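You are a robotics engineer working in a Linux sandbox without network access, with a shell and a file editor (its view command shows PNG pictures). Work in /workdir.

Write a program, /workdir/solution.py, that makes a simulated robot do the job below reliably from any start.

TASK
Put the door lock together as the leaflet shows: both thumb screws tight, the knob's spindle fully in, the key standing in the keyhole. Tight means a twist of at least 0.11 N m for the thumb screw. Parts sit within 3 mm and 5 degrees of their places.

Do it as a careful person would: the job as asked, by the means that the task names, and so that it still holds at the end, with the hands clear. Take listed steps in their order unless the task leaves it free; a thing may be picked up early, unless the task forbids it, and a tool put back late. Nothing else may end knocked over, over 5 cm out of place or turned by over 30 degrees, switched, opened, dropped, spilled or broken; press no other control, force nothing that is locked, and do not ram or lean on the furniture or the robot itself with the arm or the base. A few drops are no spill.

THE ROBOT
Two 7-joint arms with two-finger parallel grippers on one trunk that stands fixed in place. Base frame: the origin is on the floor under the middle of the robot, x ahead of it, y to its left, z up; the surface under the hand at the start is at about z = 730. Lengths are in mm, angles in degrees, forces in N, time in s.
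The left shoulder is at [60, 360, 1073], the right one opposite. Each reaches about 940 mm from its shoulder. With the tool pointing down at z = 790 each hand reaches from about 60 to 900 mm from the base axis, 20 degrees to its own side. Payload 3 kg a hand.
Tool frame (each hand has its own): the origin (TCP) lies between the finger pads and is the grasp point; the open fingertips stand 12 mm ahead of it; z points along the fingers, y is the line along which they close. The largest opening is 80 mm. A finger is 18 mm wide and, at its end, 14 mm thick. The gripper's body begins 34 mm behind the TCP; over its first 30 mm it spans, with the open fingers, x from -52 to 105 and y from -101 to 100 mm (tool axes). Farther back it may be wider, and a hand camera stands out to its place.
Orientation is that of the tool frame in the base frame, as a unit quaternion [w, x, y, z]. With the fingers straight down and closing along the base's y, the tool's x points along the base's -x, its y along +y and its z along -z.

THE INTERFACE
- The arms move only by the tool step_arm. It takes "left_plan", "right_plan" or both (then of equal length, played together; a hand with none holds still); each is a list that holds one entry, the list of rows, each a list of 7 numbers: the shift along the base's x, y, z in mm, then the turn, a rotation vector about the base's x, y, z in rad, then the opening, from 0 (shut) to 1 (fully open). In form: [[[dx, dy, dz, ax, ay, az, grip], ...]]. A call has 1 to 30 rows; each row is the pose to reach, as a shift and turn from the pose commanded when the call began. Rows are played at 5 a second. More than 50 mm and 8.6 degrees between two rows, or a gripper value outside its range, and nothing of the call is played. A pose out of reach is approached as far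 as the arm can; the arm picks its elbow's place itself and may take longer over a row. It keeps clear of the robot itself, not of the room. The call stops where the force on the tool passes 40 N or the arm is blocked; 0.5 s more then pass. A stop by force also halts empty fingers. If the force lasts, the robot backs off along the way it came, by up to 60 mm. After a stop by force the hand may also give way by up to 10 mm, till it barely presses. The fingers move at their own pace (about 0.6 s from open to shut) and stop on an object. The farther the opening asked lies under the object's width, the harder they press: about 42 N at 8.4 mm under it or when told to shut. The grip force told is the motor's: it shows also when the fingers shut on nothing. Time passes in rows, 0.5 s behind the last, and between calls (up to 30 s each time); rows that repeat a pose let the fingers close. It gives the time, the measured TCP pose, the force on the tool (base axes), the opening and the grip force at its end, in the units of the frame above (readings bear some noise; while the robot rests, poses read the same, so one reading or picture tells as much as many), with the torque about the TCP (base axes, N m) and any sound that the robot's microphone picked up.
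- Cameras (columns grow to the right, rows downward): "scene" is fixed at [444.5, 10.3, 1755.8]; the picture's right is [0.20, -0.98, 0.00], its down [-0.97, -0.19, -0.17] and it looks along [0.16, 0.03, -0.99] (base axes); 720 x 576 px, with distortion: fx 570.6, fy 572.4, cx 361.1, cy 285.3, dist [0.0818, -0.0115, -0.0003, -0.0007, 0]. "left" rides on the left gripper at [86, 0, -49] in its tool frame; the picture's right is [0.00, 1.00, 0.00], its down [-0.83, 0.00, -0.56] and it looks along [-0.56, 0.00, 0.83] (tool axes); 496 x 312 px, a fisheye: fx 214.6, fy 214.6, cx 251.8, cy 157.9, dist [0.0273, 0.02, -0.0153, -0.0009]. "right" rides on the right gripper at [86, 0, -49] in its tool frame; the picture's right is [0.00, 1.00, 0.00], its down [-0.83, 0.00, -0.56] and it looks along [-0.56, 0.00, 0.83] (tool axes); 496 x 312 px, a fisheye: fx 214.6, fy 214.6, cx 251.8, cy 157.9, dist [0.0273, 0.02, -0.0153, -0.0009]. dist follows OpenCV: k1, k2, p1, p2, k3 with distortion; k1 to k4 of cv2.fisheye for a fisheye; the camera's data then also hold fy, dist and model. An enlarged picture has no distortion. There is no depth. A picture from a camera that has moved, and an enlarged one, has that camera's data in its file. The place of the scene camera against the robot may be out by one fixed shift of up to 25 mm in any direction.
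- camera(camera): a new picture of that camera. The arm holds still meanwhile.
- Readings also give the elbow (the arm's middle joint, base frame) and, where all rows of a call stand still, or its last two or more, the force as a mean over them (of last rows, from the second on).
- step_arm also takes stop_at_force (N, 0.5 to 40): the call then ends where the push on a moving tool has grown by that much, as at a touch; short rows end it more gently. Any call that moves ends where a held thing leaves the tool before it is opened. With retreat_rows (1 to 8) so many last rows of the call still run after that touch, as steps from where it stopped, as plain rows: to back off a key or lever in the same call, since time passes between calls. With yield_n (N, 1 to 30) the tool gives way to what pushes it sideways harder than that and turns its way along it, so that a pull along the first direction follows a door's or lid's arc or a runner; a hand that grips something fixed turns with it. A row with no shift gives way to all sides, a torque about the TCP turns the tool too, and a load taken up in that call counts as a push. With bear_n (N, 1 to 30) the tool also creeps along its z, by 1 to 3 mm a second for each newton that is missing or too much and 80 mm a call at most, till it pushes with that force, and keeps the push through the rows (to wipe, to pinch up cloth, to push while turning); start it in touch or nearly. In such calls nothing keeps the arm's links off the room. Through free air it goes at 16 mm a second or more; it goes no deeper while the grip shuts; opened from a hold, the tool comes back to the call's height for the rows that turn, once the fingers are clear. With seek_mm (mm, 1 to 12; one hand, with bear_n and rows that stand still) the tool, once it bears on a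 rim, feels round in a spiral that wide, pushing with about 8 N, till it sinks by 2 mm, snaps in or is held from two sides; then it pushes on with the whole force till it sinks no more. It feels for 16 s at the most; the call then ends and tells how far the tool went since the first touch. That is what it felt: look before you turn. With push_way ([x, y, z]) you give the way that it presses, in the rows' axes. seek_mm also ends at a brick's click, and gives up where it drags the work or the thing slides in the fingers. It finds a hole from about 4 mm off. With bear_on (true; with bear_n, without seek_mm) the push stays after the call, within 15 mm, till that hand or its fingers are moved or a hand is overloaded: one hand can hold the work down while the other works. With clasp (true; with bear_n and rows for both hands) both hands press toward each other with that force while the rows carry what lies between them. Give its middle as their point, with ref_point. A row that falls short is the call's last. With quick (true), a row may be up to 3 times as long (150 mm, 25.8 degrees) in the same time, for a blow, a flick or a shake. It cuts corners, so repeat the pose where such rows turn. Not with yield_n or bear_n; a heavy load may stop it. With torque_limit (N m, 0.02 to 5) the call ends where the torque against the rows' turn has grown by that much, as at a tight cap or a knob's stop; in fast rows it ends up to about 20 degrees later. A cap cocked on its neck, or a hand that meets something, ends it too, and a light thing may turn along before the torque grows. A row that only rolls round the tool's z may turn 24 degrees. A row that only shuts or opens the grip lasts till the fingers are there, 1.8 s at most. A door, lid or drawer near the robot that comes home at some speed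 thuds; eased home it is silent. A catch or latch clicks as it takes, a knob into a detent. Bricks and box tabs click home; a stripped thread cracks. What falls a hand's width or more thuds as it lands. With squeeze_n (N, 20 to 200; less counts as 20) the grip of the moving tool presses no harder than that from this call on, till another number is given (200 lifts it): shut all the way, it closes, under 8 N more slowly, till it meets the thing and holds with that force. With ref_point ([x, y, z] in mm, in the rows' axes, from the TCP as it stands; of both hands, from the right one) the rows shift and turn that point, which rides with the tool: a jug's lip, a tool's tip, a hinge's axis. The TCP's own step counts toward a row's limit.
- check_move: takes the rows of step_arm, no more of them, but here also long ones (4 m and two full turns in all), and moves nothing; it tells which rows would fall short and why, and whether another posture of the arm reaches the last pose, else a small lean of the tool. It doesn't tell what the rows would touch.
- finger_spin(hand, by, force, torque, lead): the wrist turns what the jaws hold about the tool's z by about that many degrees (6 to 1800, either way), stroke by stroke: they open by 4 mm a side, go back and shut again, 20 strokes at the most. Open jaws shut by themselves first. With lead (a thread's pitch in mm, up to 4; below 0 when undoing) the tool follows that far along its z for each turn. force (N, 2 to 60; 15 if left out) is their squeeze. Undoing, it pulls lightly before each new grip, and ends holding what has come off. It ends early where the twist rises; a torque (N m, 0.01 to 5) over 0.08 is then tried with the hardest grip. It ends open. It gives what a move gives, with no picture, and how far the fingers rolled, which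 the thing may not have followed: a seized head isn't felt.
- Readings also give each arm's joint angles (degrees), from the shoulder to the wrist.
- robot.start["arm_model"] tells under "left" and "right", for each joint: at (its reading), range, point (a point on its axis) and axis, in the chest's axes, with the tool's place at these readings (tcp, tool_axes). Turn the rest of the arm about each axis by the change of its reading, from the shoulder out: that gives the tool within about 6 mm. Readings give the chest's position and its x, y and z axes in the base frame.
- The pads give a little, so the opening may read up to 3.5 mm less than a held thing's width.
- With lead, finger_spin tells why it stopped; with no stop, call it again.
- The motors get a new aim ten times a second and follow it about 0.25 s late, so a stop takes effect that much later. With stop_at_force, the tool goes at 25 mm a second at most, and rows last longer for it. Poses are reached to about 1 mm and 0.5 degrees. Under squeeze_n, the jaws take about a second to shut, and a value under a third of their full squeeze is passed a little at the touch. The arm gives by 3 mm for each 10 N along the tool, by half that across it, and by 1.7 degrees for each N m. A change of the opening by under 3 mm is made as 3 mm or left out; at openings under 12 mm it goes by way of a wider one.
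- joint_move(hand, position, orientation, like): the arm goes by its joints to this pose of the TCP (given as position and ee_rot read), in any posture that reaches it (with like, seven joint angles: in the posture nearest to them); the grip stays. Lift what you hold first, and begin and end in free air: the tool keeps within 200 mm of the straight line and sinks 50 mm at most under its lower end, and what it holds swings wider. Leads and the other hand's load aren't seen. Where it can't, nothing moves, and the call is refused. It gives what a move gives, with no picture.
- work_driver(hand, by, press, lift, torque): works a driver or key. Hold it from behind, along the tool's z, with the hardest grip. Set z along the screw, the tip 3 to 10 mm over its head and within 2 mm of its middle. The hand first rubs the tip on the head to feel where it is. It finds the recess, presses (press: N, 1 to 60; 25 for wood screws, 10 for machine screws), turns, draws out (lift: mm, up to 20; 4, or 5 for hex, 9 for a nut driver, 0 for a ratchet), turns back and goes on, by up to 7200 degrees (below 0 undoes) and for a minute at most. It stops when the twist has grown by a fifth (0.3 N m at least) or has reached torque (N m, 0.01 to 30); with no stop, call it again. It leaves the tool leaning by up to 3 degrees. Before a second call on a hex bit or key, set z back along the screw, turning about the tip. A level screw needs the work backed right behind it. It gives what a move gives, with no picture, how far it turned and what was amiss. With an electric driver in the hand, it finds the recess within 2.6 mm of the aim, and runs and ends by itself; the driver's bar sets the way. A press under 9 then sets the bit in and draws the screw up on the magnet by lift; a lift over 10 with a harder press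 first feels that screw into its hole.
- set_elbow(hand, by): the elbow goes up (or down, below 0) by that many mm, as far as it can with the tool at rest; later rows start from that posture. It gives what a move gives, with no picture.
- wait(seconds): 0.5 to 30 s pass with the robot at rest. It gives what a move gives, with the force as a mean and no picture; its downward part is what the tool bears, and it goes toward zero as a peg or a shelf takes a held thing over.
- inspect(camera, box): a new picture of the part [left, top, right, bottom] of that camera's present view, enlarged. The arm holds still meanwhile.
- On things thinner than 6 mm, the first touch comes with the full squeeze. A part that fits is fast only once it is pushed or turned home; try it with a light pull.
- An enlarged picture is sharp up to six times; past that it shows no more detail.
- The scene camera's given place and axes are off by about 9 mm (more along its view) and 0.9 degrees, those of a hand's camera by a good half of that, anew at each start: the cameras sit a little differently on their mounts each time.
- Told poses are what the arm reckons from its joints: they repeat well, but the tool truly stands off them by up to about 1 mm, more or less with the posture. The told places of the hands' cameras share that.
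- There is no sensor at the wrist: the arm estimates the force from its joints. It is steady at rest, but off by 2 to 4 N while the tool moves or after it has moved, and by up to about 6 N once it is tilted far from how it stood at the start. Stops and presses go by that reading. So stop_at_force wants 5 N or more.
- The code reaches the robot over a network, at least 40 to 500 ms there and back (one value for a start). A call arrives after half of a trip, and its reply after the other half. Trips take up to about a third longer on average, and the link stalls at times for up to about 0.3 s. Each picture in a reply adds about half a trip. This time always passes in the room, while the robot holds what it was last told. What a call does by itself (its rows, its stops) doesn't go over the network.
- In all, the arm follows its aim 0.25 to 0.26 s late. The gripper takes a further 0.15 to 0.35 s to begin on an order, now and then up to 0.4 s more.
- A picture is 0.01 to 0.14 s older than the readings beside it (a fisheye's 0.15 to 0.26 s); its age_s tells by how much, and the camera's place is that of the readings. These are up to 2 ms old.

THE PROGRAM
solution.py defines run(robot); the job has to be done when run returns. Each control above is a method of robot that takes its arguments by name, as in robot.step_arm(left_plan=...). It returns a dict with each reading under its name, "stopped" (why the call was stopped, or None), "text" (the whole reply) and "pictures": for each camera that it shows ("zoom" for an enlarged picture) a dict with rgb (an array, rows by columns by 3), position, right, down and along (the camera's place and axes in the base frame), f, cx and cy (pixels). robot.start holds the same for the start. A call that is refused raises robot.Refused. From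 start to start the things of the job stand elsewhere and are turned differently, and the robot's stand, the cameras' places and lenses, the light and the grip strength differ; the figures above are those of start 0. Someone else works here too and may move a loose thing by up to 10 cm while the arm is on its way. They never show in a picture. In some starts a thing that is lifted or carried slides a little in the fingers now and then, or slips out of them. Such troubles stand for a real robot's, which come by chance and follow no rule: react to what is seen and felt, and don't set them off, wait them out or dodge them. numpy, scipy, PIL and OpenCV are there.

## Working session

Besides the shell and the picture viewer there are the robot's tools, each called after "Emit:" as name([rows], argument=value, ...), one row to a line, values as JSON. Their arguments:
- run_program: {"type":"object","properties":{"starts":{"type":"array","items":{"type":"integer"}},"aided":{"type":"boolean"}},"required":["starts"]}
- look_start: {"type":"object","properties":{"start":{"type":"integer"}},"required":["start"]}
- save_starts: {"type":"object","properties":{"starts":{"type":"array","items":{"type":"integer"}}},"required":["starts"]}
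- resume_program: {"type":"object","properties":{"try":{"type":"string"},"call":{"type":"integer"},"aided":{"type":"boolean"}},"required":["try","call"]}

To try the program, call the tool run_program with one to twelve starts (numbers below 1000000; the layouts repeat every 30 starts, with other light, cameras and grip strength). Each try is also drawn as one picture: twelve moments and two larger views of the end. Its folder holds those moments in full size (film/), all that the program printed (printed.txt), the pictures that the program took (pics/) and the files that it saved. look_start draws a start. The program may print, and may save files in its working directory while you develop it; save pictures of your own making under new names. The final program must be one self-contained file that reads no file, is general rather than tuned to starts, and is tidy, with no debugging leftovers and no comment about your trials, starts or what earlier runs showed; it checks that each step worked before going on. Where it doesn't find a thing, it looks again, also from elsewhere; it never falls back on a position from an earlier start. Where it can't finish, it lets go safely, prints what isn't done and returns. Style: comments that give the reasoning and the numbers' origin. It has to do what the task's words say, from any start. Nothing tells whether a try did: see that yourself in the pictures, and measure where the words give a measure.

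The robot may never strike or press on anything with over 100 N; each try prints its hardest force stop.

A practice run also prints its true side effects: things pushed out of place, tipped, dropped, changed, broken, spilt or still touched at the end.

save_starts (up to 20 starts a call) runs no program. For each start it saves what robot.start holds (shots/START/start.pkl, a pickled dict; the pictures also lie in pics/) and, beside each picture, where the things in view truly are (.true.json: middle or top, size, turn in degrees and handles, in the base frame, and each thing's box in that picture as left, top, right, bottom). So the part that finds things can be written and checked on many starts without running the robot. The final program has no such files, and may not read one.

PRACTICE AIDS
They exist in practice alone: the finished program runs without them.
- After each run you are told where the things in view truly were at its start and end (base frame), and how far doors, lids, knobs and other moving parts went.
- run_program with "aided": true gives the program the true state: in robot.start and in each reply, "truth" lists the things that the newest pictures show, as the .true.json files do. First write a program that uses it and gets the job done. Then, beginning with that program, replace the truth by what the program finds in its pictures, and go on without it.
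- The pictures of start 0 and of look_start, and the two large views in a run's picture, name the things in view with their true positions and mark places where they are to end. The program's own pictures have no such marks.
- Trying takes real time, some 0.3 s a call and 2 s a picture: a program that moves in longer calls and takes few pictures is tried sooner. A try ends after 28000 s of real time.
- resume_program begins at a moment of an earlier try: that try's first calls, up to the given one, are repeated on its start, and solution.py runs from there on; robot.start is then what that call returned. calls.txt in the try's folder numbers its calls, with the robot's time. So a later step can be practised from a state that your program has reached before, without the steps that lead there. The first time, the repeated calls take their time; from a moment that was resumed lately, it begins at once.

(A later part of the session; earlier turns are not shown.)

```bash
cd /workdir && cat dev/p5_plan.py
```

```text
# ----------------------------------------------------------------------------
# Planning: where the hand has room, and how each part can be taken.
# ----------------------------------------------------------------------------


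class Grasp:
    """A tool pose in the part's frame, the width that it closes on, and how much it is disliked."""

    def __init__(self, T, width, cost=0.0):
        self.T, self.width, self.cost, self.leans = T, width, cost, tilt_of(T) < 175


# Leaning gains reach. Over a table, the plug limits it to about 42 degrees, the camera to 27 the other way.
LEANS = 0, 15, 30, 42, -15, -27


def pinches(spots, headings, leans=LEANS):
    """Grasps at spots (x, y, height of the fingertips, width, cost) for headings (degrees, cost)."""
    grasps = []
    for (x, y, tips, width, cost), (heading, extra), lean in itertools.product(spots, headings, leans):
        pad = hand_at((0, 0, 0), heading, lean) @ pose(z=-5)
        height = tips + TIP * math.cos(math.radians(lean)) + 9 * abs(math.sin(math.radians(lean)))
        grasps.append(Grasp(hand_at((x + pad[0, 3], y + pad[1, 3], height), heading, lean), width,
                            cost + extra + (lean != 0) * 3 + abs(lean) / 10))
    return grasps


class Kind:
    """A sort of thing. keys are the points that have to meet their places when it goes in,
    drops the heights over its seat at which it may be let go, turns the yaws that leave it the same.
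    axis is where the upright cylinder stands by which it is held: the pads' grooves pull that straight.
    spans are the stretches that can lie between the pads when it has fallen over: (from, to, width,
    the axis along which they close, or None for any way across). lies tells, for a thing that cannot
    stand on the table, which of its directions may point up there."""

    def __init__(self, name, shape, grasps=(), keys=((0, 0, 0),), drops=(0,), turns=(0,), axis=None, spans=(), lies=None):
        self.name, self.shape, self.keys, self.drops, self.turns = name, shape, np.array(keys, float), drops, turns
        self.axis, self.spans, self.lies = axis, spans, lies
        self.grasps = sorted(grasps, key=lambda grasp: grasp.cost)
        count = np.int32(np.linalg.norm(shape.edges[:, 1] - shape.edges[:, 0], axis=1) / 4) + 2
        skin = np.vstack([np.linspace(a, b, n) for (a, b), n in zip(shape.edges, count)])
        self.skin = skin[np.unique(np.rint(skin / 2), axis=0, return_index=True)[1]]


ALONG = (0, 0), (180, 1)  # closing across a long part, best with the camera over its tail
ACROSS = (90, 0), (-90, 0)
AROUND = [(heading, 0) for heading in range(0, 360, 15)]
KINDS = {kind.name: kind for kind in [
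    Kind("case", CASE, pinches([(x, y, 7, 2.8, abs(x) / 20) for x in (0, 20, -20) for y in (-53.6, 53.6)],
                               [(0, 0), (180, 0)]), keys=CASE.points[::40]),
    # In the case only the bolts' noses can be reached; their heads serve for setting them elsewhere.
    Kind("dead bolt", DEAD_BOLT, pinches([(58.5, 0, 2, 27.4, 0), (60, 0, 2, 27.4, 1), (27, 0, 4.5, 27.4, 2),
                                          (-15, 0, 1.2, 20, 9)], ALONG) + pinches([(41.1, 0, 4.5, 37.8, 6)], ACROSS),
         keys=[(-46, 0, 0), (46, 0, 0)],
         spans=[((23, 0, 7.4), (59, 0, 7.4), 27.4, 1), ((24, 0, 7.4), (58, 0, 7.4), 14.8, 2)]),
    Kind("lever", LEVER, pinches([(47, 0, -1.2, 21.8, 0), (52, 0, -1.2, 21.8, 1), (47, 0, 0.9, 21.8, 6)], ALONG),
         keys=[(0, 0, 0), (46, 0, 0)], drops=(0.5, 2.5), spans=[((37, 0, 1.4), (59, 0, 1.4), 21.8, 1)]),
    Kind("latch bolt", LATCH_BOLT, pinches([(34.5, 0, 1.5, 22, 0), (36, 0, 1.5, 22, 2), (4, 0, 2, 22, 2),
                                            (-40, 7.1, 1.5, 7.6, 5)], ALONG), keys=[(-67, 7, 0), (22, 0, 0)],
         spans=[((1, 0, 6), (30, 0, 6), 22, 1), ((1, 0, 7.2), (24, 0, 7.2), 14.4, 2),
                ((-40, 7.1, 4.3), (-5, 7.1, 4.3), 7.6, 1), ((-40, 7.1, 4.3), (-5, 7.1, 4.3), 8.6, 2)]),
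    Kind("follower", FOLLOWER, pinches([(0, 0, 5, 17.8, 0), (0, 0, 9.8, 17.8, 1), (0, 0, 12.3, 17.8, 2)], AROUND),
         keys=[(0, -3, 0), (0, 3, 0)], drops=(0, 1.5), axis=(0, 0), spans=[((0, 0, 0.5), (0, 0, 16.2), 17.8, None)]),
    Kind("spring", SPRING, pinches([(0, 0, 5, 12.3, 0), (0, 0, 7.5, 12.3, 1), (0, 0, 9.5, 12.3, 2)], AROUND),
         keys=[(-4, 0, 0), (4, 0, 0)], drops=(0.5, 2, 4), axis=(0, 0), spans=[((0, 0, 2), (0, 0, 14), 12.3, None)]),
    # The rose is 39 mm from the cover's middle; closing along that line (at 67 degrees) bears the weight best.
    Kind("cover", COVER, pinches([(*HUB, 6.3, 25.2, 0)], [(67 + turn + off, off ** 2 / 100 + extra) for turn, extra in ((180, 0), (0, 1))
                                                          for off in range(-40, 41, 10)]),
         keys=[(*at, 0) for at in (*BOSSES, PIVOT, SPRING_PIN)], axis=HUB),
    Kind("thumb screw", SCREW, pinches([(0, 0, 11, 16.1, 0)], AROUND, [0]), drops=(0, 1.5, 3), turns=range(0, 360, 30),
         axis=(0, 0), spans=[((0, 0, 11), (0, 0, 18.5), 16.1, None)], lies=np.c_[circle(0.87), np.full(20, 0.5)]),
    Kind("knob", KNOB, [Grasp(hand_at((0, 0, 57), heading, lean) @ pose(z=-3.3), 46.2, (lean != 0) * 3 + abs(lean) / 10)
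                        for heading, _ in AROUND for lean in (0, 15, 30, 42, -15, -25, -32, -40)],
         keys=[(-2, 0, 0), (2, 0, 0)], turns=range(0, 360, 90), spans=[((0, 0, 53), (0, 0, 60), 46.2, None)]),
    Kind("key", KEY, pinches([(0, 0, 53, 4, 0)], ACROSS), keys=[(0, 0, 0), (0, -8, 5)], drops=(0, 2, 4),
         spans=[((0, 0, 20), (0, 0, 40), 6, None)], lies=[(1, 0, 0), (-1, 0, 0)]),
    Kind("lever holder", LEVER_HOLDER), Kind("cover holder", COVER_HOLDER), Kind("screw holder", SCREW_HOLDER),
    Kind("leaflet", LEAFLET), Kind("workplace", WORKPLACE), Kind("something", SOMETHING)]}
LOOSE = "dead bolt", "latch bolt", "follower", "spring", "cover", "knob"  # parts that may be set aside


class Thing:
    def __init__(self, name, T):
        self.name, self.kind, self.shape, self.T = name, KINDS[name], KINDS[name].shape, T
        self.seat = None  # its pose in the case's frame, once it is in
        self.cell = 0.5 if self.shape.radius < 100 else 2.0
        self.mapped, self.first, self.maps = None, None, {}

    @property
    def middle(self):
        return apply(self.T, self.shape.middle)

    @property
    def points(self):
        return apply(self.T, self.kind.skin)

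    def depth(self, points, margin):
        """How far the points would have to rise to pass over this thing grown sideways by margin."""
        if self.mapped is not self.T and (self.mapped is None or gap(self.mapped, self.T, self.kind.skin) > 0.2):
            self.first, heights, _ = self.shape.relief(self.T, self.cell, border=22)
            self.mapped, self.maps = self.T, {0: heights}
        if margin not in self.maps:
            disc = cv2.getStructuringElement(cv2.MORPH_ELLIPSE, (2 * math.ceil(margin / self.cell) + 1,) * 2)
            self.maps[margin] = cv2.dilate(self.maps[0], disc)
        heights = self.maps[margin]
        i, j = (np.rint(points[:, :2] / self.cell).astype(int) - self.first).T
        over = (i >= 0) & (j >= 0) & (i < heights.shape[1]) & (j < heights.shape[0])
        return (heights[j[over], i[over]] - points[over, 2]).max(initial=-1e3)


class Move:
    """One arm takes a thing by a grasp, opened to opening, and lets go of it at goal (drop mm above it)."""

    def __init__(self, cost, arm, grasp, opening, goal=None, drop=0):
        self.cost, self.arm, self.grasp, self.opening, self.goal, self.drop = cost, arm, grasp, opening, goal, drop


class Bench:
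    """The table and what is known to be on it."""

    def __init__(self, arms, table):
        self.arms, self.table, self.things = arms, table, []
        self.outline = None  # of the table top
        self.reserved = None  # room in which nothing is to be set down

    def all(self, name):
        return [thing for thing in self.things if thing.name == name]

    def near(self, points, within, skip=()):
        low, high = points[:, :2].min(0), points[:, :2].max(0)
        return [thing for thing in self.things if thing not in skip and
                norm(thing.middle[:2] - np.clip(thing.middle[:2], low, high)) < thing.shape.radius + within]

    def depth(self, points, margin, skip=()):
        """How far the points would have to rise to clear the table and, by margin, all things but skip."""
        return max([self.table - points[:, 2].min()] +
                   [thing.depth(points, margin) for thing in self.near(points, margin, skip)])

    def inset(self, points):
        """How far the points lie inside the table's edge."""
        hull = cv2.convexHull(np.float32(points[:, :2]))[:, 0]
        return min(cv2.pointPolygonTest(self.outline, (float(x), float(y)), True) for x, y in hull)

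    def room(self, T, width, skip, gaps):
        """(cost, opening) for a hand that comes straight down to T around skip, or None if there is no room.
        gaps are the spaces beside each pad to try; tight ones go with small margins and cost more."""
        if tilt_of(T) < 94:
            return None
        body = apply(T, HAND_POINTS)
        for cost, side, margin in zip((0, 1.5, 4), gaps, (4, 2, 1)):
            if (self.depth(apply(T, finger_points(width + 2 * side)), margin, skip) < -0.75
                    and self.depth(body, 2 + 3 * margin, skip) < -1 - margin):
                return cost, width + 2 * side
        return None

    @staticmethod
    def strain(arm, T):
        """The cost of working near the end of the reach (infinite beyond it)."""
        spare = min(arm.spare(T), arm.spare(raised(T, 40)))
        return max(0.0, 15 - spare) / 2 if spare > 1 else math.inf

    def usable(self, thing):
        """The grasps whose fingers meet the thing, as it lies, at the meant faces only."""
        return [grasp for grasp in thing.kind.grasps if tilt_of(thing.T @ grasp.T) >= 130 and thing.depth(
            apply(thing.T @ grasp.T, np.r_[finger_points(grasp.width + 2.6), HAND_POINTS]), 0) < 0]

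    def improvised(self, thing):
        """Grasps for a thing that lies anyhow: from above around one of its spans, as deep as the fingers get."""
        grasps, axes = [], thing.T[:3, :3]
        for a, b, width, across in thing.kind.spans:
            span, length = apply(thing.T, np.linspace(a, b, 20)), norm(np.subtract(b, a))
            level = np.cross(axes[:, 2], [0, 0, 1])
            lines = ([axes[:, across]] if across else [level / norm(level)] if norm(level) > 0.3
                     else circle(1, n=12)[:6] @ axes[:, :2].T)
            lines = [sign * line for line in lines for sign in (1, -1) if abs(line[2]) < 0.4]
            for (x, y, z), lean, shift in itertools.product(lines, LEANS, range(-12, 13, 4)):
                T = (pose(*span.mean(0), math.degrees(math.atan2(-x, y)), 0, math.degrees(math.asin(z)))
                     @ pose(shift, pitch=180 + lean) @ pose(z=-3))
                fingers, body = apply(T, np.r_[finger_points(width + 2.6), finger_points(width + 4)]), apply(T, HAND_POINTS)
                T = raised(T, max(0, thing.depth(np.r_[fingers, body], 0) + 0.3,
                                  self.depth(fingers, 1, [thing]) + 0.8, self.depth(body, 5, [thing]) + 2.1))
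                local = apply(inv(T), span)
                held = length * np.mean((np.abs(local[:, 0]) < 8) & (np.abs(local[:, 2] - 3.2) < 8.2))
                if held > 3.5:
                    grasps.append(Grasp(inv(thing.T) @ T, width, 4 + abs(lean) / 20 + 8 * max(0, 1 - held / min(length, 12))))
        return grasps

    def takes(self, thing):
        """Ways to take a thing where it lies, the best first."""
        moves = []
        for grasps in (self.usable, self.improvised):
            for grasp in grasps(thing):
                strains = [self.strain(arm, thing.T @ grasp.T) for arm in self.arms]
                room = min(strains) < math.inf and self.room(thing.T @ grasp.T, grasp.width, [thing], (4.5, 3, 2))
                if room:
                    moves += [Move(grasp.cost + room[0] + strain, arm, grasp, room[1])
                              for arm, strain in zip(self.arms, strains) if strain < math.inf]
            if moves and tilt_of(thing.T) < 8:
                break
        return sorted(moves, key=lambda move: move.cost)

    def release(self, arm, thing, grasp, goal, drops, gone=()):
        """(cost, drop) of letting go of thing at goal, or None."""
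        options = []
        for drop in drops:
            T = raised(goal, drop) @ grasp.T
            strain = self.strain(arm, T)
            room = strain < math.inf and self.room(T, grasp.width, [thing, *gone], (1.5, 1.2, 1))
            if room:
                options.append((strain + room[0] + 0.6 * drop, drop))
        return min(options, default=None)

    def cheapest(self, thing, takes, goals, drops, gone=()):
        """The best Move that ends at one of the goals, or None."""
        best = None
        for take in takes:
            for goal in goals:
                if best and take.cost >= best.cost:
                    return best
                release = self.release(take.arm, thing, take.grasp, goal, drops, gone)
                if release and (not best or take.cost + release[0] < best.cost):
                    best = Move(take.cost + release[0], take.arm, take.grasp, take.opening, goal, release[1])
        return best

    def free_places(self, thing, rest, around):
        """Poses of thing, lying as rest says, with 12 mm of bare table about it; those near around first."""
        lying = pose(*-apply(rest, thing.shape.middle)[:2]) @ rest
        low, high = self.outline.reshape(-1, 2).min(0), self.outline.reshape(-1, 2).max(0)
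        spots = np.mgrid[low[0]:high[0]:30, low[1]:high[1]:30].reshape(2, -1).T
        for x, y in spots[np.argsort(np.linalg.norm(spots - around[:2], axis=1))]:
            centre = np.array([[x, y, self.table + 1]])
            if self.inset(centre) > 25 and self.depth(centre, 20, [thing]) < 0 and min(
                    norm((centre[0] - arm.shoulder)[:2]) for arm in self.arms) < 830:
                for yaw in range(0, 360, 45):
                    T = pose(x, y, self.table, yaw) @ lying
                    points = apply(raised(T, 1), thing.kind.skin)
                    shadow = points * [1, 1, 0] + [0, 0, self.table + 1]
                    if (self.inset(points) > 15 and self.depth(shadow, 12, [thing]) < 0
                            and not self.covers(thing, T) and not (self.reserved and self.reserved.depth(shadow, 0) > 0)):
                        yield T

    def covers(self, thing, T, others=None):
        """Whether the outline of thing at T goes around the middle of another."""
        hull = cv2.convexHull(np.float32(apply(T, thing.kind.skin)[:, :2]))
        return any(cv2.pointPolygonTest(hull, tuple(map(float, other.middle[:2])), False) > 0
                   for other in others or self.things if other is not thing)

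    def detour(self, thing, takes, around, onward=lambda T: 0, rest=np.eye(4)):
        """The best Move to a free place on the table. onward(T) tells the cost of going on from there."""
        best, found = None, 0
        for T in itertools.islice(self.free_places(thing, rest, around), 400):
            later = onward(T) + norm(T[:2, 3] - around[:2]) / 100
            if later < (best.cost if best else math.inf):
                move = self.cheapest(thing, takes[:16], [T], (0.5, 2.5))
                if move and (not best or move.cost + later < best.cost):
                    best, move.cost = move, move.cost + later
            found += best is not None
            if found > 40:
                break
        return best

    def clearing(self, thing):
        """A spot near by that has free table all around it and lies well within an arm's reach."""
        spots = np.mgrid[500:900:20, -500:500:20].reshape(2, -1).T
        free = cdist(spots, np.vstack([other.points[::3, :2] for other in self.things if other is not thing])).min(1)
        free = np.minimum(free, [1.5 * self.inset(spot[None]) for spot in spots])
        far = cdist(spots, [arm.shoulder[:2] for arm in self.arms]).min(1)
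        cost = np.maximum(130 - free, 0) + np.maximum(far - 620, 0) / 2 + np.linalg.norm(spots - thing.middle[:2], axis=1) / 15
        return spots[cost.argmin()]

    def righting(self, thing, takes, ups=None):
        """The Move that turns a thing as far toward its proper lie (one of ups pointing up) as the hand's room
        over the table allows. Let go there, it tips the rest of the way, or into a lie that is nearer to it."""
        ups = next(np.array(given) for given in (ups, thing.kind.lies, [(0, 0, 1)]) if given is not None)
        lean, roll = np.radians(np.mgrid[-60:85:3, -60:61:4].reshape(2, -1))
        skyward = np.c_[np.sin(lean) * np.cos(roll), np.sin(roll), -np.cos(lean) * np.cos(roll)]  # in the tool frame
        body, options = (HAND_POINTS @ skyward.T).min(0), []
        for take in takes:
            lowest = (apply(inv(take.grasp.T), thing.shape.points) @ skyward.T).min(0)
            fingers = (finger_points(take.grasp.width + 3)[::2] @ skyward.T).min(0)
            own = skyward @ take.grasp.T[:3, :3].T
            miss = np.degrees(np.arccos(np.clip((own @ ups.T).max(1), -1, 1))) + 4 * skyward[:, 2]
            miss[(fingers < lowest) | (body < lowest + 3) | (skyward[:, 2] > -0.1)] = np.inf
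            options.append((miss.min() + take.cost, take, own[miss.argmin()]))
        around = self.clearing(thing)
        moves = (self.detour(thing, [take], around, rest=thing.shape.resting(up))
                 for _, take, up in sorted(options, key=lambda option: option[0])[:6])
        return next((move for move in moves if move), None)

    def route(self, thing, seats):
        """(move, whether it ends at one of the seats): the way there, or else to a place for a better hold."""
        kind, takes = thing.kind, self.takes(thing)
        if kind.lies is not None:
            direct = self.cheapest(thing, takes, seats, kind.drops)
            return direct or self.righting(thing, takes), bool(direct)
        grasps = [grasp for grasp in kind.grasps if not (grasp.leans and kind.axis)]
        direct = self.cheapest(thing, [take for take in takes if not (take.grasp.leans and kind.axis)], seats, kind.drops)
        if direct and direct.cost < 9:
            return direct, True
        endings = []
        for grasp, arm in itertools.product(grasps, self.arms):
            ending = len(endings) < 24 and self.cheapest(thing, [Move(grasp.cost, arm, grasp, 0)], seats, thing.kind.drops)
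            endings += [ending] if ending else []
        endings.sort(key=lambda ending: ending.cost)

        def onward(T):
            least = math.inf
            for ending in endings:
                cost = ending.cost + self.strain(ending.arm, T @ ending.grasp.T)
                room = cost < least and self.room(T @ ending.grasp.T, ending.grasp.width, [thing], (4.5, 3, 2))
                least = min(least, cost + room[0]) if room else least
            return least

        if not endings or not takes:
            return direct, True
        detour = tilt_of(thing.T) < 80 and self.detour(thing, takes, (thing.middle + seats[0][:3, 3]) / 2, onward)
        if direct and not (detour and detour.cost - takes[0].cost + 5 < direct.cost):
            return direct, True
        return detour or self.righting(thing, takes), False

    def workplace(self, case):
        """(pose, loose things in the way) for the case: in both arms' reach, with room for the hand about it."""
        floor = cloud(12, (-80, 104, -59, 66, 1), (-80, 104, -59, 66, 1.1))  # the case, and fingers at the noses
        grips = np.array([(*at, 30) for at in (*BOSSES, HUB, KEYHOLE, (87, -13), (87, 34))])
        others = [thing for thing in self.things if thing is not case and thing.seat is None]
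        # The palm passes 48 mm over the table and reaches 116 mm from the TCP.
        tall = [(thing, thing.points[thing.points[:, 2] > self.table + 48][::3, :2]) for thing in others]
        places = [case.T] + [pose(x, y, self.table, yaw) for x in range(540, 740, 12)
                             for y in range(-180, 181, 15) for yaw in range(0, 360, 30)]
        ranked = []
        for T in places:
            spare = min(798 - np.linalg.norm(apply(T, grips)[:, :2] - arm.shoulder[:2], axis=1).max() for arm in self.arms)
            if spare > 0:
                ranked.append((max(0, 30 - spare) / 3 + (T is not case.T) * (4 + norm(T[:2, 3] - case.T[:2, 3]) / 100), T))
        best, takes = (math.inf, None, []), self.takes(case)[:10]
        for cost, T in sorted(ranked, key=lambda entry: entry[0]):
            if cost >= best[0]:
                break
            cost += max(0, 20 - self.inset(apply(T, floor[:, :] * [0.95, 0.9, 1]))) ** 2 / 20
            apart = {thing: cdist(apply(T, grips)[:, :2], top).min(1) for thing, top in tall if len(top)}
            cramped = {thing: max(0, 135 - d.min()) / 4 if d[:2].min() > 112 else math.inf for thing, d in apart.items()}
            cost += sum(value for thing, value in cramped.items() if thing.name != "knob")
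            if cost < best[0]:
                blocking = [thing for thing in self.near(apply(T, floor), 10, [case])
                            if thing in others and thing.depth(apply(T, floor), 8) > 0]
                blocking += [thing for thing, value in cramped.items() if thing.name == "knob" and value > 3]
                cost += sum(8 if thing.name in LOOSE else math.inf for thing in set(blocking))
                if cost < best[0] and (T is case.T or self.cheapest(case, takes, [T], [0], blocking)):
                    best = cost, T, list(dict.fromkeys(blocking))
        return best[1:]
```

```bash
cd /workdir && cat dev/p6_find.py
```

```text
# ----------------------------------------------------------------------------
# Getting about, and finding things on the table.
# ----------------------------------------------------------------------------

SURE = 0.42  # a fit with less support than this is not trusted
LEVEL = (2, 2, 0.7, 0.3, 0.3, 2)  # how far off a level thing may be where a chart puts it
ASKEW = (3, 3, 5, 6, 6, 2.5)  # and one that may lean on another
# The knob on its side rests on its dome and on the spindle's end.
KNOB_LYING = pose(z=23.1, pitch=70.5) @ pose(z=-57)
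# How each thing usually lies: (pose over the table, how far off that may be).
USUAL = {"lever": [(pose(z=20), LEVEL)], "thumb screw": [(pose(z=27), LEVEL)], "key": [(pose(z=6), LEVEL)],
         "cover": [(pose(z=12), ASKEW), (pose(), LEVEL)], "knob": [(pose(), LEVEL), (KNOB_LYING, ASKEW)]}
# The holders' places for their parts.
SLOTS = {"screw holder": [("thumb screw", pose(-75, 0, 27)), ("thumb screw", pose(-30, 0, 27)), ("key", pose(15, 0, 6))],
         "lever holder": [("lever", pose(x, -30.3, 20, 90)) for x in (-55, 0, 55)]}
AREA = 480, 1000, -680, 680  # the part of the room that the hands reach


def tumbled(kind):
    """The ways in which a fallen thing comes to rest: low, on a face of its hull that lies under its middle."""
    hull, middle, downs = ConvexHull(kind.shape.points), kind.skin.mean(0), [np.array([0, 0, -1])]
    depths = -(hull.equations @ np.r_[middle, 1])
    for k in np.argsort(depths):
        down = hull.equations[k, :3]
        if depths[k] < 2.5 * depths.min() and (hull.equations @ np.r_[middle + depths[k] * down, 1]).max() < 0.3:
            if len(kind.turns) > 1:
                down = np.array([math.hypot(*down[:2]), 0, down[2]])
            if max(down @ other for other in downs) < 0.88:
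                downs.append(down)
                yield kind.shape.resting(-down)


def fill(chart, points, margin, value):
    """Allows or forbids the chart's cells within margin of the points' hull."""
    mask = np.zeros(chart.allowed.shape, np.uint8)
    hull = cv2.convexHull(np.int32(np.rint((points[:, :2] - chart.origin) / chart.CELL)))
    cv2.fillConvexPoly(mask, hull, 1)
    if margin:
        cv2.polylines(mask, [hull], True, int(margin > 0), 2 * round(abs(margin) / chart.CELL))
    chart.allowed[mask > 0] = value


def patches(chart, look, thinnest):
    """The outlines of the chart's patches of one look, without those under so many cells wide; the largest first."""
    mask = np.uint8(cv2.blur(np.float32(look), (5, 5)) > 70)
    mask = cv2.morphologyEx(cv2.morphologyEx(mask, cv2.MORPH_OPEN, np.ones((thinnest,) * 2)), cv2.MORPH_CLOSE, np.ones((3, 3)))
    lines = cv2.findContours(mask, cv2.RETR_EXTERNAL, cv2.CHAIN_APPROX_SIMPLE)[0]
    return sorted((np.float32(line * chart.CELL + chart.origin) for line in lines), key=cv2.contourArea, reverse=True)


def table_outline(chart):
    """The hull of the large patches of wood."""
    wood = patches(chart, chart.level(2)[-2], 9)
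    return cv2.convexHull(np.vstack([line for line in wood if cv2.contourArea(line) > 0.3 * cv2.contourArea(wood[0])]))


def find_leaflet(chart, outline):
    """The leaflet stands at the back and faces the robot: its foot is the near side of the paper
    that reaches the far end of the table's outline. If there is none, it stands beyond that."""
    chart.allowed[:] = False
    fill(chart, np.r_[outline[:, 0], outline[:, 0] + (40, 0)], 0, True)
    far = outline[..., 0].max()
    paper = [line for line in patches(chart, chart.level(2)[-1] * chart.allowed, 2) if line[..., 0].max() > far - 30]
    if not paper or cv2.contourArea(paper[0]) < 300:
        return pose(far, 0, chart.table)
    hull = cv2.approxPolyDP(cv2.convexHull(paper[0]), 3, True)[:, 0]
    corner, other = sorted(max(zip(hull, np.roll(hull, -1, 0)), key=lambda side: side[0][1] - side[1][1]), key=lambda end: end[0])
    run = (other - corner) / norm(other - corner)
    return pose(*(corner + 210 * run), chart.table, wrap(math.degrees(math.atan2(run[1], run[0])) - 90, 180))


def mounting_from(arm, pads, cases, table):
    """The camera's mounting, and the case's pose, that explain these (view, fit) pairs best.
    The fingers, whose place in the tool is known, fix its shift; the case, which has to
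    stay where it is when seen from all sides, fixes its turn."""
    old, case = arm.mounting, cases[0][1].T if cases else np.eye(4)
    # No fit is taken for better than the arm's own reckoning: 0.15 mm between postures.
    sights = [(view, fit, frame, np.linalg.cholesky(np.linalg.inv(
        np.linalg.inv(fit.information + 1e-3 * np.eye(6)) + np.diag(np.repeat(floor, 3) ** 2))).T)
        for group, frame, floor in ((pads, MOUNT, (0.05, 0.03)), (cases, pose(*apply(case, CASE.middle)), (0.15, 0.05)))
        for view, fit in group]

    def lying(x):
        return pose(*case[:2, 3], table) @ nudge(x[6:]) @ pose(yaw=yaw_of(case))

    def misfit(x):
        rows = [x / [4, 4, 7, 0.35, 0.35, 0.35, 50, 50, 2, 0.15, 0.15, 20]]
        for view, fit, frame, root in sights:
            seen = view.told @ old @ inv(view.told @ nudge(x[:6])) @ (np.eye(4) if frame is MOUNT else lying(x))
            rows.append(root @ twist(inv(frame) @ seen @ inv(fit.T) @ frame))
        return np.concatenate(rows)

    x = least_squares(misfit, np.r_[twist(old), np.zeros(6)], loss="soft_l1").x
    return nudge(x[:6]), lying(x)


class Motion:
    """Moves one hand at a time over what stands on the table."""

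    def __init__(self, robot):
        self.robot = robot
        self.arms = [Arm(robot, "left"), Arm(robot, "right")]
        self.bench = Bench(self.arms, 730.0)

    def park(self, arm):
        """Out of the other arm's way and out of its pictures."""
        goal = hand_at((470, arm.side * 480, 1060), -arm.side * 60)
        if gap(arm.T, goal, FINGER_POINTS) > 10:
            self.travel(arm, goal)

    def use(self, arm):
        for other in self.arms:
            if other is not arm:
                self.park(other)

    def travel(self, arm, goal, opening=None):
        """Up, across and down to goal, 18 mm over what is known: that also clears any flat-lying part
        that has been moved. A load follows the ground at that height, so that it would not fall far."""
        points, way = arm.outline(), [arm.T, *arm.between(arm.T, goal, 15)]
        heights = np.array([T[2, 3] + self.bench.depth(apply(T, points), 20, [arm.load]) + 18 for T in way])
        arm.opening = opening or arm.opening
        if not arm.load:
            start, end = (arm.within_reach(raised(T, max(0, heights.max() - T[2, 3]))) for T in (arm.T, goal))
            return arm.reach(start, end, goal)
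        heights[[0, -1]] = np.maximum(heights[[0, -1]], (arm.T[2, 3], goal[2, 3]))
        steps = np.arange(len(way))
        heights = (heights - 10 * np.abs(steps[:, None] - steps)).max(1)
        way = [arm.within_reach(raised(T, height - T[2, 3])) for T, height in zip(way, heights)]
        arm.follow(arm.line(way[0], step=30) + way[1:-1:2] + [way[-1], *arm.between(way[-1], goal, 30), goal])


class Sight(Motion):
    """Finds out where things are."""

    def __init__(self, robot):
        super().__init__(robot)
        self.case = None

    def occluders(self, points, skip):
        return [(other.shape, other.T) for other in self.bench.near(points, 90, [skip])]

    def locate(self, thing, views, spread, tries=2):
        """Measures a thing anew; tells whether the views showed it."""
        fit = measure(thing.shape, thing.T, views, spread, self.occluders(thing.points, thing), tries=tries)
        if fit.support > SURE:
            self.settle(thing, fit.T)
        return fit.support > SURE

    def lock(self):
        """What shows of the lock: the case, till the cover is on."""
        return next((cover for cover in self.bench.all("cover") if cover.seat is not None), self.case)

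    def settle(self, thing, T):
        """Notes a thing's pose. What has been put together moves as one."""
        thing.T = T
        if thing is self.lock():
            self.case.T = T if thing is self.case else T @ inv(thing.seat)
            for part in self.bench.things:
                if part.seat is not None:
                    part.T = self.case.T @ part.seat

    def stands(self, arm, point, headings, distance, oblique):
        """For each heading (from the way that the arm points) a free pose whose camera has the point before it."""
        azimuth = arm.roll(pose(*point) @ DOWN)[1]
        # (lean, where in the picture, how far): from straight above, then more and more from the side.
        ways = [(23, -0.2, 1), (34, 0, 1), (0, -0.2, 1), (0, 0.1, 1.15), (-18, 0.1, 1.3), (-25, 0.1, 1.7)]
        for heading in headings:
            for lean, row, far in ways[2:3] * oblique + ways:
                T = hand_at((0, 0, 0), azimuth + heading, lean)
                T = pose(*(point - apply(T @ MOUNT, far * distance * np.array([0, row, 1])))) @ T
                # 100 mm over the table is above the key, the tallest part.
                if (arm.spare(T) > 5 and T[2, 3] > self.bench.table + 100
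                        and self.bench.depth(apply(T, arm.outline()), 25) < -15):
                    yield T
                    break

    def nearer_arm(self, point):
        return min(self.arms, key=lambda arm: norm(point - arm.shoulder))

    def close_views(self, points, count=1, distance=200, arm=None, widest=0.7, oblique=False):
        """Pictures of these points from count sides."""
        middle = (points.min(0) + points.max(0)) / 2
        arm, views = arm or self.nearer_arm(middle), []
        self.use(arm)
        headings = -arm.side * np.array([0, 180, 90, -90, 135, 45])
        for T in itertools.islice(self.stands(arm, middle, headings, distance, oblique), count):
            self.travel(arm, T, OPEN)
            views += arm.look(points, widest)
        return views

    def survey(self, arm, x=650):
        """The arm's half of the table from two stands 400 mm above it, the camera looking straight down."""
        self.use(arm)
        views, T = [], hand_at((0, 0, 0), 180, 34.2)
        for y in (420, 140):
            self.travel(arm, pose(*(np.array([x, arm.side * y, self.bench.table + 400]) - apply(T, MOUNT[:3, 3]))) @ T, OPEN)
            views += [arm.window(np.array(middle), 0.33) for middle in itertools.product((-0.3, 0.3), (-0.5, 0.1))]
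        arm.wood = np.median(np.vstack([colour(view.tone[::8, ::8]).reshape(-1, 3) for view in views]), 0)
        return views

    def see_fingers(self, arm):
        """A first calibration of the camera on the hand's own fingers; gives the views and their fits."""
        self.travel(arm, hand_at((600, arm.side * 430, 1000), 0))
        shots = []
        for width in (20, 50, 80):
            arm.open_to(width)
            view = arm.own_view(arm.look(apply(arm.T, np.r_[finger_points(width + 8), [(15, 0, -36)]]), 2)[0])
            view.blockers = []
            solids = [placed(T, solid) for T in finger_poses(arm.width) for solid in FINGER]
            shots.append((view, Shape(grey=[*solids, PALM_SOLID])))
        for spread in ((3.5, 3.5, 7, 0.3, 0.3, 0.3), (1, 1, 1.5, 0.3, 0.3, 0.3)):
            pads = [(view, measure(shape, np.eye(4), [view], spread, frame=MOUNT)) for view, shape in shots]
            arm.mounting = mounting_from(arm, pads, [], 0)[0]
        return shots

    def calibrate(self, arm, shots):
        """Completes the camera's calibration on the case, seen from three sides."""
        views = self.close_views(self.case.points, 3, 215, arm)
        for spread in ((3, 3, 2, 0.5, 0.5, 1.5), (0.8, 0.8, 0.8, 0.4, 0.4, 0.5)):
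            pads = [(view, measure(shape, np.eye(4), [view], (1, 1, 1.5, 0.3, 0.3, 0.3), frame=MOUNT)) for view, shape in shots]
            cases = [(view, measure(CASE, self.case.T, [view], spread, tries=3)) for view in views]
            cases = [(view, fit) for view, fit in cases if fit.support > SURE]
            if not cases:
                return False
            arm.mounting, self.case.T = mounting_from(arm, pads, cases, self.bench.table)
        return len(cases) > 1

    def open_chart(self, views, area=AREA, skip=None):
        """A chart in which the table's free parts are allowed."""
        chart = Chart(views, self.bench.table, area)
        self.mask(chart, skip)
        return chart

    def mask(self, chart, skip=None, only=None):
        chart.allowed[:] = False
        fill(chart, self.bench.outline[:, 0], 4, True)
        for thing in self.bench.things:
            if thing is not skip and (only is None or thing.name in only):
                fill(chart, thing.points, 0, False)

    def sightings(self, chart, name, rests, count, thing=None):
        """(score, pose, spread) of the likeliest places of a thing, the best first. The score adds
        the match in the chart to the share of its edges that the pictures themselves show."""
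        shape, found = KINDS[name].shape, []
        for rest, spread in rests:
            rolls = tilt_of(rest) < 5 and name in ("thumb screw", "knob")
            for match, T in chart.candidates(shape, rest, count, 3 if spread is ASKEW else 1, (0, 1 if rolls else 360)):
                others = self.occluders(apply(T, shape.points), thing)
                fit = measure(shape, T, chart.views, spread, others)
                if spread is ASKEW:
                    fit = measure(shape, fit.T, chart.views, np.multiply(spread, 0.4), others)
                found.append((match + fit.support, fit.T, spread))
        return sorted(found, key=lambda entry: -entry[0])

    def confirm(self, name, sightings, thing=None, sides=1):
        """The pose of that sighting which a close look bears out best, or None."""
        shape, best = KINDS[name].shape, Fit(None, SURE + 0.12, None, 0)
        twins = [other for other in self.bench.all(name) if other is not thing]
        sightings = [entry for entry in sightings if entry[0] > 0.65 and all(
            norm(apply(entry[1], shape.middle) - other.middle) > 6 for other in twins)]
        for _, T, spread in sightings[:4]:
            if best.support < 0.68:
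                points = apply(T, shape.points)
                views = self.close_views(np.r_[points - 12, points + 12], sides)
                others = self.occluders(points, thing)
                fit = measure(shape, T, views, np.multiply(spread, 0.7), others, tries=3)
                if spread is ASKEW:
                    fit = measure(shape, fit.T, views, np.multiply(spread, 0.3), others)
                if name in ("follower", "spring"):
                    fit = best_yaw(shape, fit.T, views, others)
                best = max(best, fit, key=lambda entry: entry.support)
        return best.T

    def add(self, name, T):
        self.bench.things.append(Thing(name, T))
        return self.bench.things[-1]

    def find_holder(self, chart, name):
        """Wood on wood shows poorly, so a holder is told by the parts that it carries."""
        part, slots = SLOTS[name][0][0], [T for kind, T in SLOTS[name] if kind != "key"]
        shape, holder = KINDS[part].shape, KINDS[name].shape
        if part == "lever":
            guesses = [T @ inv(slot) for _, T, _ in self.sightings(chart, part, USUAL[part], 4)[:2] for slot in slots]
        else:
            guesses = [T @ pose(yaw=turn) for _, T, _ in self.sightings(chart, name, [(pose(), LEVEL)], 3) for turn in (0, 180)]
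        scored = []
        for T in guesses:
            fit = measure(holder, T, chart.views, (2, 2, 0.3, 0.1, 0.1, 1), [(shape, T @ slot) for slot in slots])
            fits = [measure(shape, fit.T @ slot, chart.views, LEVEL, [(holder, fit.T)]) for slot in slots]
            scored.append((fit.support + 2 * np.mean([f.support for f in fits]), fit.T, [f.T for f in fits]))
        _, T, poses = max(scored, key=lambda entry: entry[0])
        self.add(name, T)
        for (kind, slot), found in itertools.zip_longest(SLOTS[name], poses):
            self.add(kind, T @ slot if found is None else found)

    def find_cover_holder(self, chart):
        """It may lie mostly under the cover. What the cover hides then speaks neither for nor against a place."""
        cover = self.bench.all("cover")[0]
        chart.allowed[:] = False
        fill(chart, cover.points, 8, True)
        hidden = chart.allowed.copy()
        self.mask(chart)
        for maps in (chart.level(height) for height in range(2, 20, 4)):
            maps[:, hidden] = maps[:, chart.allowed].mean(1)[:, None]
        self.mask(chart, cover)
        # Only the holder can keep all of the cover off the table.
        if cover.points[:, 2].min() > self.bench.table + 12:
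            chart.allowed[:] = False
            fill(chart, cover.middle[None], 60, True)
        fits = [measure(COVER_HOLDER, T, chart.views, LEVEL, self.occluders(apply(T, COVER_HOLDER.points), None))
                for _, T in chart.candidates(COVER_HOLDER, pose(), 12)]
        self.add("cover holder", max(fits, key=lambda fit: (fit.support - 0.2) * math.sqrt(fit.count)).T)

    def find_case(self, views):
        chart = Chart(views, self.bench.table, AREA)
        self.bench.things, self.bench.outline = [], table_outline(chart)
        self.add("leaflet", find_leaflet(chart, self.bench.outline))
        # Till the cameras are calibrated, their pictures do not agree; so each is searched alone.
        found = [entry for arm in self.arms for entry in self.sightings(
            self.open_chart([view for view in views if view.arm is arm]), "case", [(pose(), LEVEL)], 2)]
        return [T for _, T, _ in sorted(found, key=lambda entry: -entry[0])]

    def find_parts(self, views):
        """All things but the case, the large and plain ones first, so that they are not taken for small ones."""
        chart = self.open_chart(views)
        self.add("cover", self.sightings(chart, "cover", USUAL["cover"], 3)[0][1])
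        for name in SLOTS:
            self.mask(chart)
            self.find_holder(chart, name)
        for name in ("knob", "dead bolt", "latch bolt", "follower", "spring"):
            # A bolt may lie half under the cover.
            self.mask(chart, self.bench.all("cover")[0] if "bolt" in name else None)
            T = self.confirm(name, self.sightings(chart, name, USUAL.get(name, [(pose(), LEVEL)]), 5))
            if T is not None:
                self.add(name, T)
        self.find_cover_holder(chart)

    def overview(self, point):
        """A chart's worth of pictures of the 170 mm around point, from two sides."""
        ring = np.c_[circle(170, *point[:2]), np.full(20, self.bench.table)]
        area = np.c_[np.mgrid[-3:4, -3:4].reshape(2, -1).T * 55 + point[:2], np.full(49, self.bench.table)]
        views = self.close_views(np.r_[ring, area], 2, 330, widest=0.36)
        return views, (point[0] - 180, point[0] + 180, point[1] - 180, point[1] + 180)

    def spots(self, chart, name, thing):
        """Poses at the few different places where the chart shows the thing best, in any lie and at any
        height up to the screw holder's. Places on the other parts, and far from the last one, come later."""
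        kind, found, chosen = KINDS[name], [], []
        self.mask(chart, only=["leaflet"])
        rests = [pose(), *(tumbled(kind) if kind.spans else [])]
        for rest, height in itertools.product(rests, (0, 9, 22, 36)):
            for match, T in chart.candidates(kind.shape, raised(rest, height), 4, 2):
                middle = apply(T, kind.shape.middle)
                taken = any(other.depth(middle[None] * [1, 1, 0], 5) > 0 for other in self.bench.things
                            if other is not thing and other.kind.grasps and other is not self.case and other.seat is None)
                found.append((match - 0.25 * taken - (norm(middle - thing.middle) / 1500 if thing else 0), middle, T))
        for _, middle, T in sorted(found, key=lambda entry: -entry[0]):
            if len(chosen) < 3 and all(norm((middle - other)[:2]) > 25 for other in chosen):
                chosen.append(middle)
                yield T

    def examine(self, name, T, thing):
        """The best fit of a thing that lies about at T, in whatever way, from three sides."""
        shape, bench = KINDS[name].shape, self.bench
        middle, extent = apply(T, shape.middle), shape.radius + 22
        around = np.array([(*(middle[:2] + offset), bench.table + z) for offset in circle(extent, n=8) for z in (0, 35)])
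        views = self.close_views(around, 3, max(200, 2.2 * extent), oblique=True)
        others = self.occluders(around, thing)
        twins = [other.middle for other in bench.all(name) if other is not thing]

        def merit(fit):
            points = apply(fit.T, KINDS[name].skin)
            if points[:, 2].min() < bench.table - 3 or any(norm(apply(fit.T, shape.middle) - twin) < 2 for twin in twins):
                return -1
            return fit.evidence * (1 if bench.depth(points, 3, [thing]) > -3 else 0.8)  # things do not hover

        if not views:
            return Fit(T, 0, None, 0)
        fits = [measure(shape, start, views, (2, 2, 2, 6, 6, 6), others)
                for start in [T, *(any_poses(shape, views, middle, bench.table, others, 24) if name != "case" else [])]]
        for keep, spread in ((10, (1.5, 1.5, 1.5, 5, 5, 5)), (5, (1, 1, 1, 3, 3, 3))):
            fits = [max(fit, measure(shape, fit.T, views, spread, others), key=merit) for fit in sorted(fits, key=merit)[-keep:]]
        if name in ("follower", "spring"):
            fits += [best_yaw(shape, fit.T, views, others) for fit in fits]
        best = max(fits, key=merit)
        log('examined', name, middle, '->', apply(best.T, shape.middle), 'tilt', round(tilt_of(best.T)), 's', round(best.support, 2), [round(merit(f), 1) for f in fits])
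        return best if merit(best) > 0 else Fit(T, 0, None, 0)

    def search(self, name, thing=None):
        """Looks for a thing that was not found, or has been moved or dropped: at and near its last
        place, then all over the table from other stands than at first. Gives its pose, or None."""
        def guesses(near):
            rests = near and self.bench.depth(thing.points, 1, [thing]) > -3
            if rests:
                yield thing.T
            views, area = self.overview(thing.middle) if near else (
                [view for arm in self.arms for view in self.survey(arm, 700)], AREA)
            yield from self.spots(Chart(views, self.bench.table, area), name, thing)
            if near and not rests:
                yield thing.T

        best = Fit(None, SURE + 0.08, None, 0)
        for near in (True, False) if thing else (False,):
            for T in guesses(near):
                fit = self.examine(name, T, thing)
                best = fit if fit.support > SURE + 0.08 and fit.evidence > best.evidence else best
                if best.support > 0.6:
                    break
            if best.T is not None:
                return best.T
        return None

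    def find_again(self, thing):
        T = self.confirm(thing.name, [(1, thing.T, LEVEL)], thing, 2) if thing is self.lock() else None
        T = self.search(thing.name, thing) if T is None else T
        if T is None:
            raise Stuck(f"the {thing.name} cannot be found")
        log('found again', thing.name, apply(T, thing.shape.middle), 'tilt', round(tilt_of(T)), 'moved', round(gap(T, thing.T, thing.kind.skin)))
        self.settle(thing, T)
```

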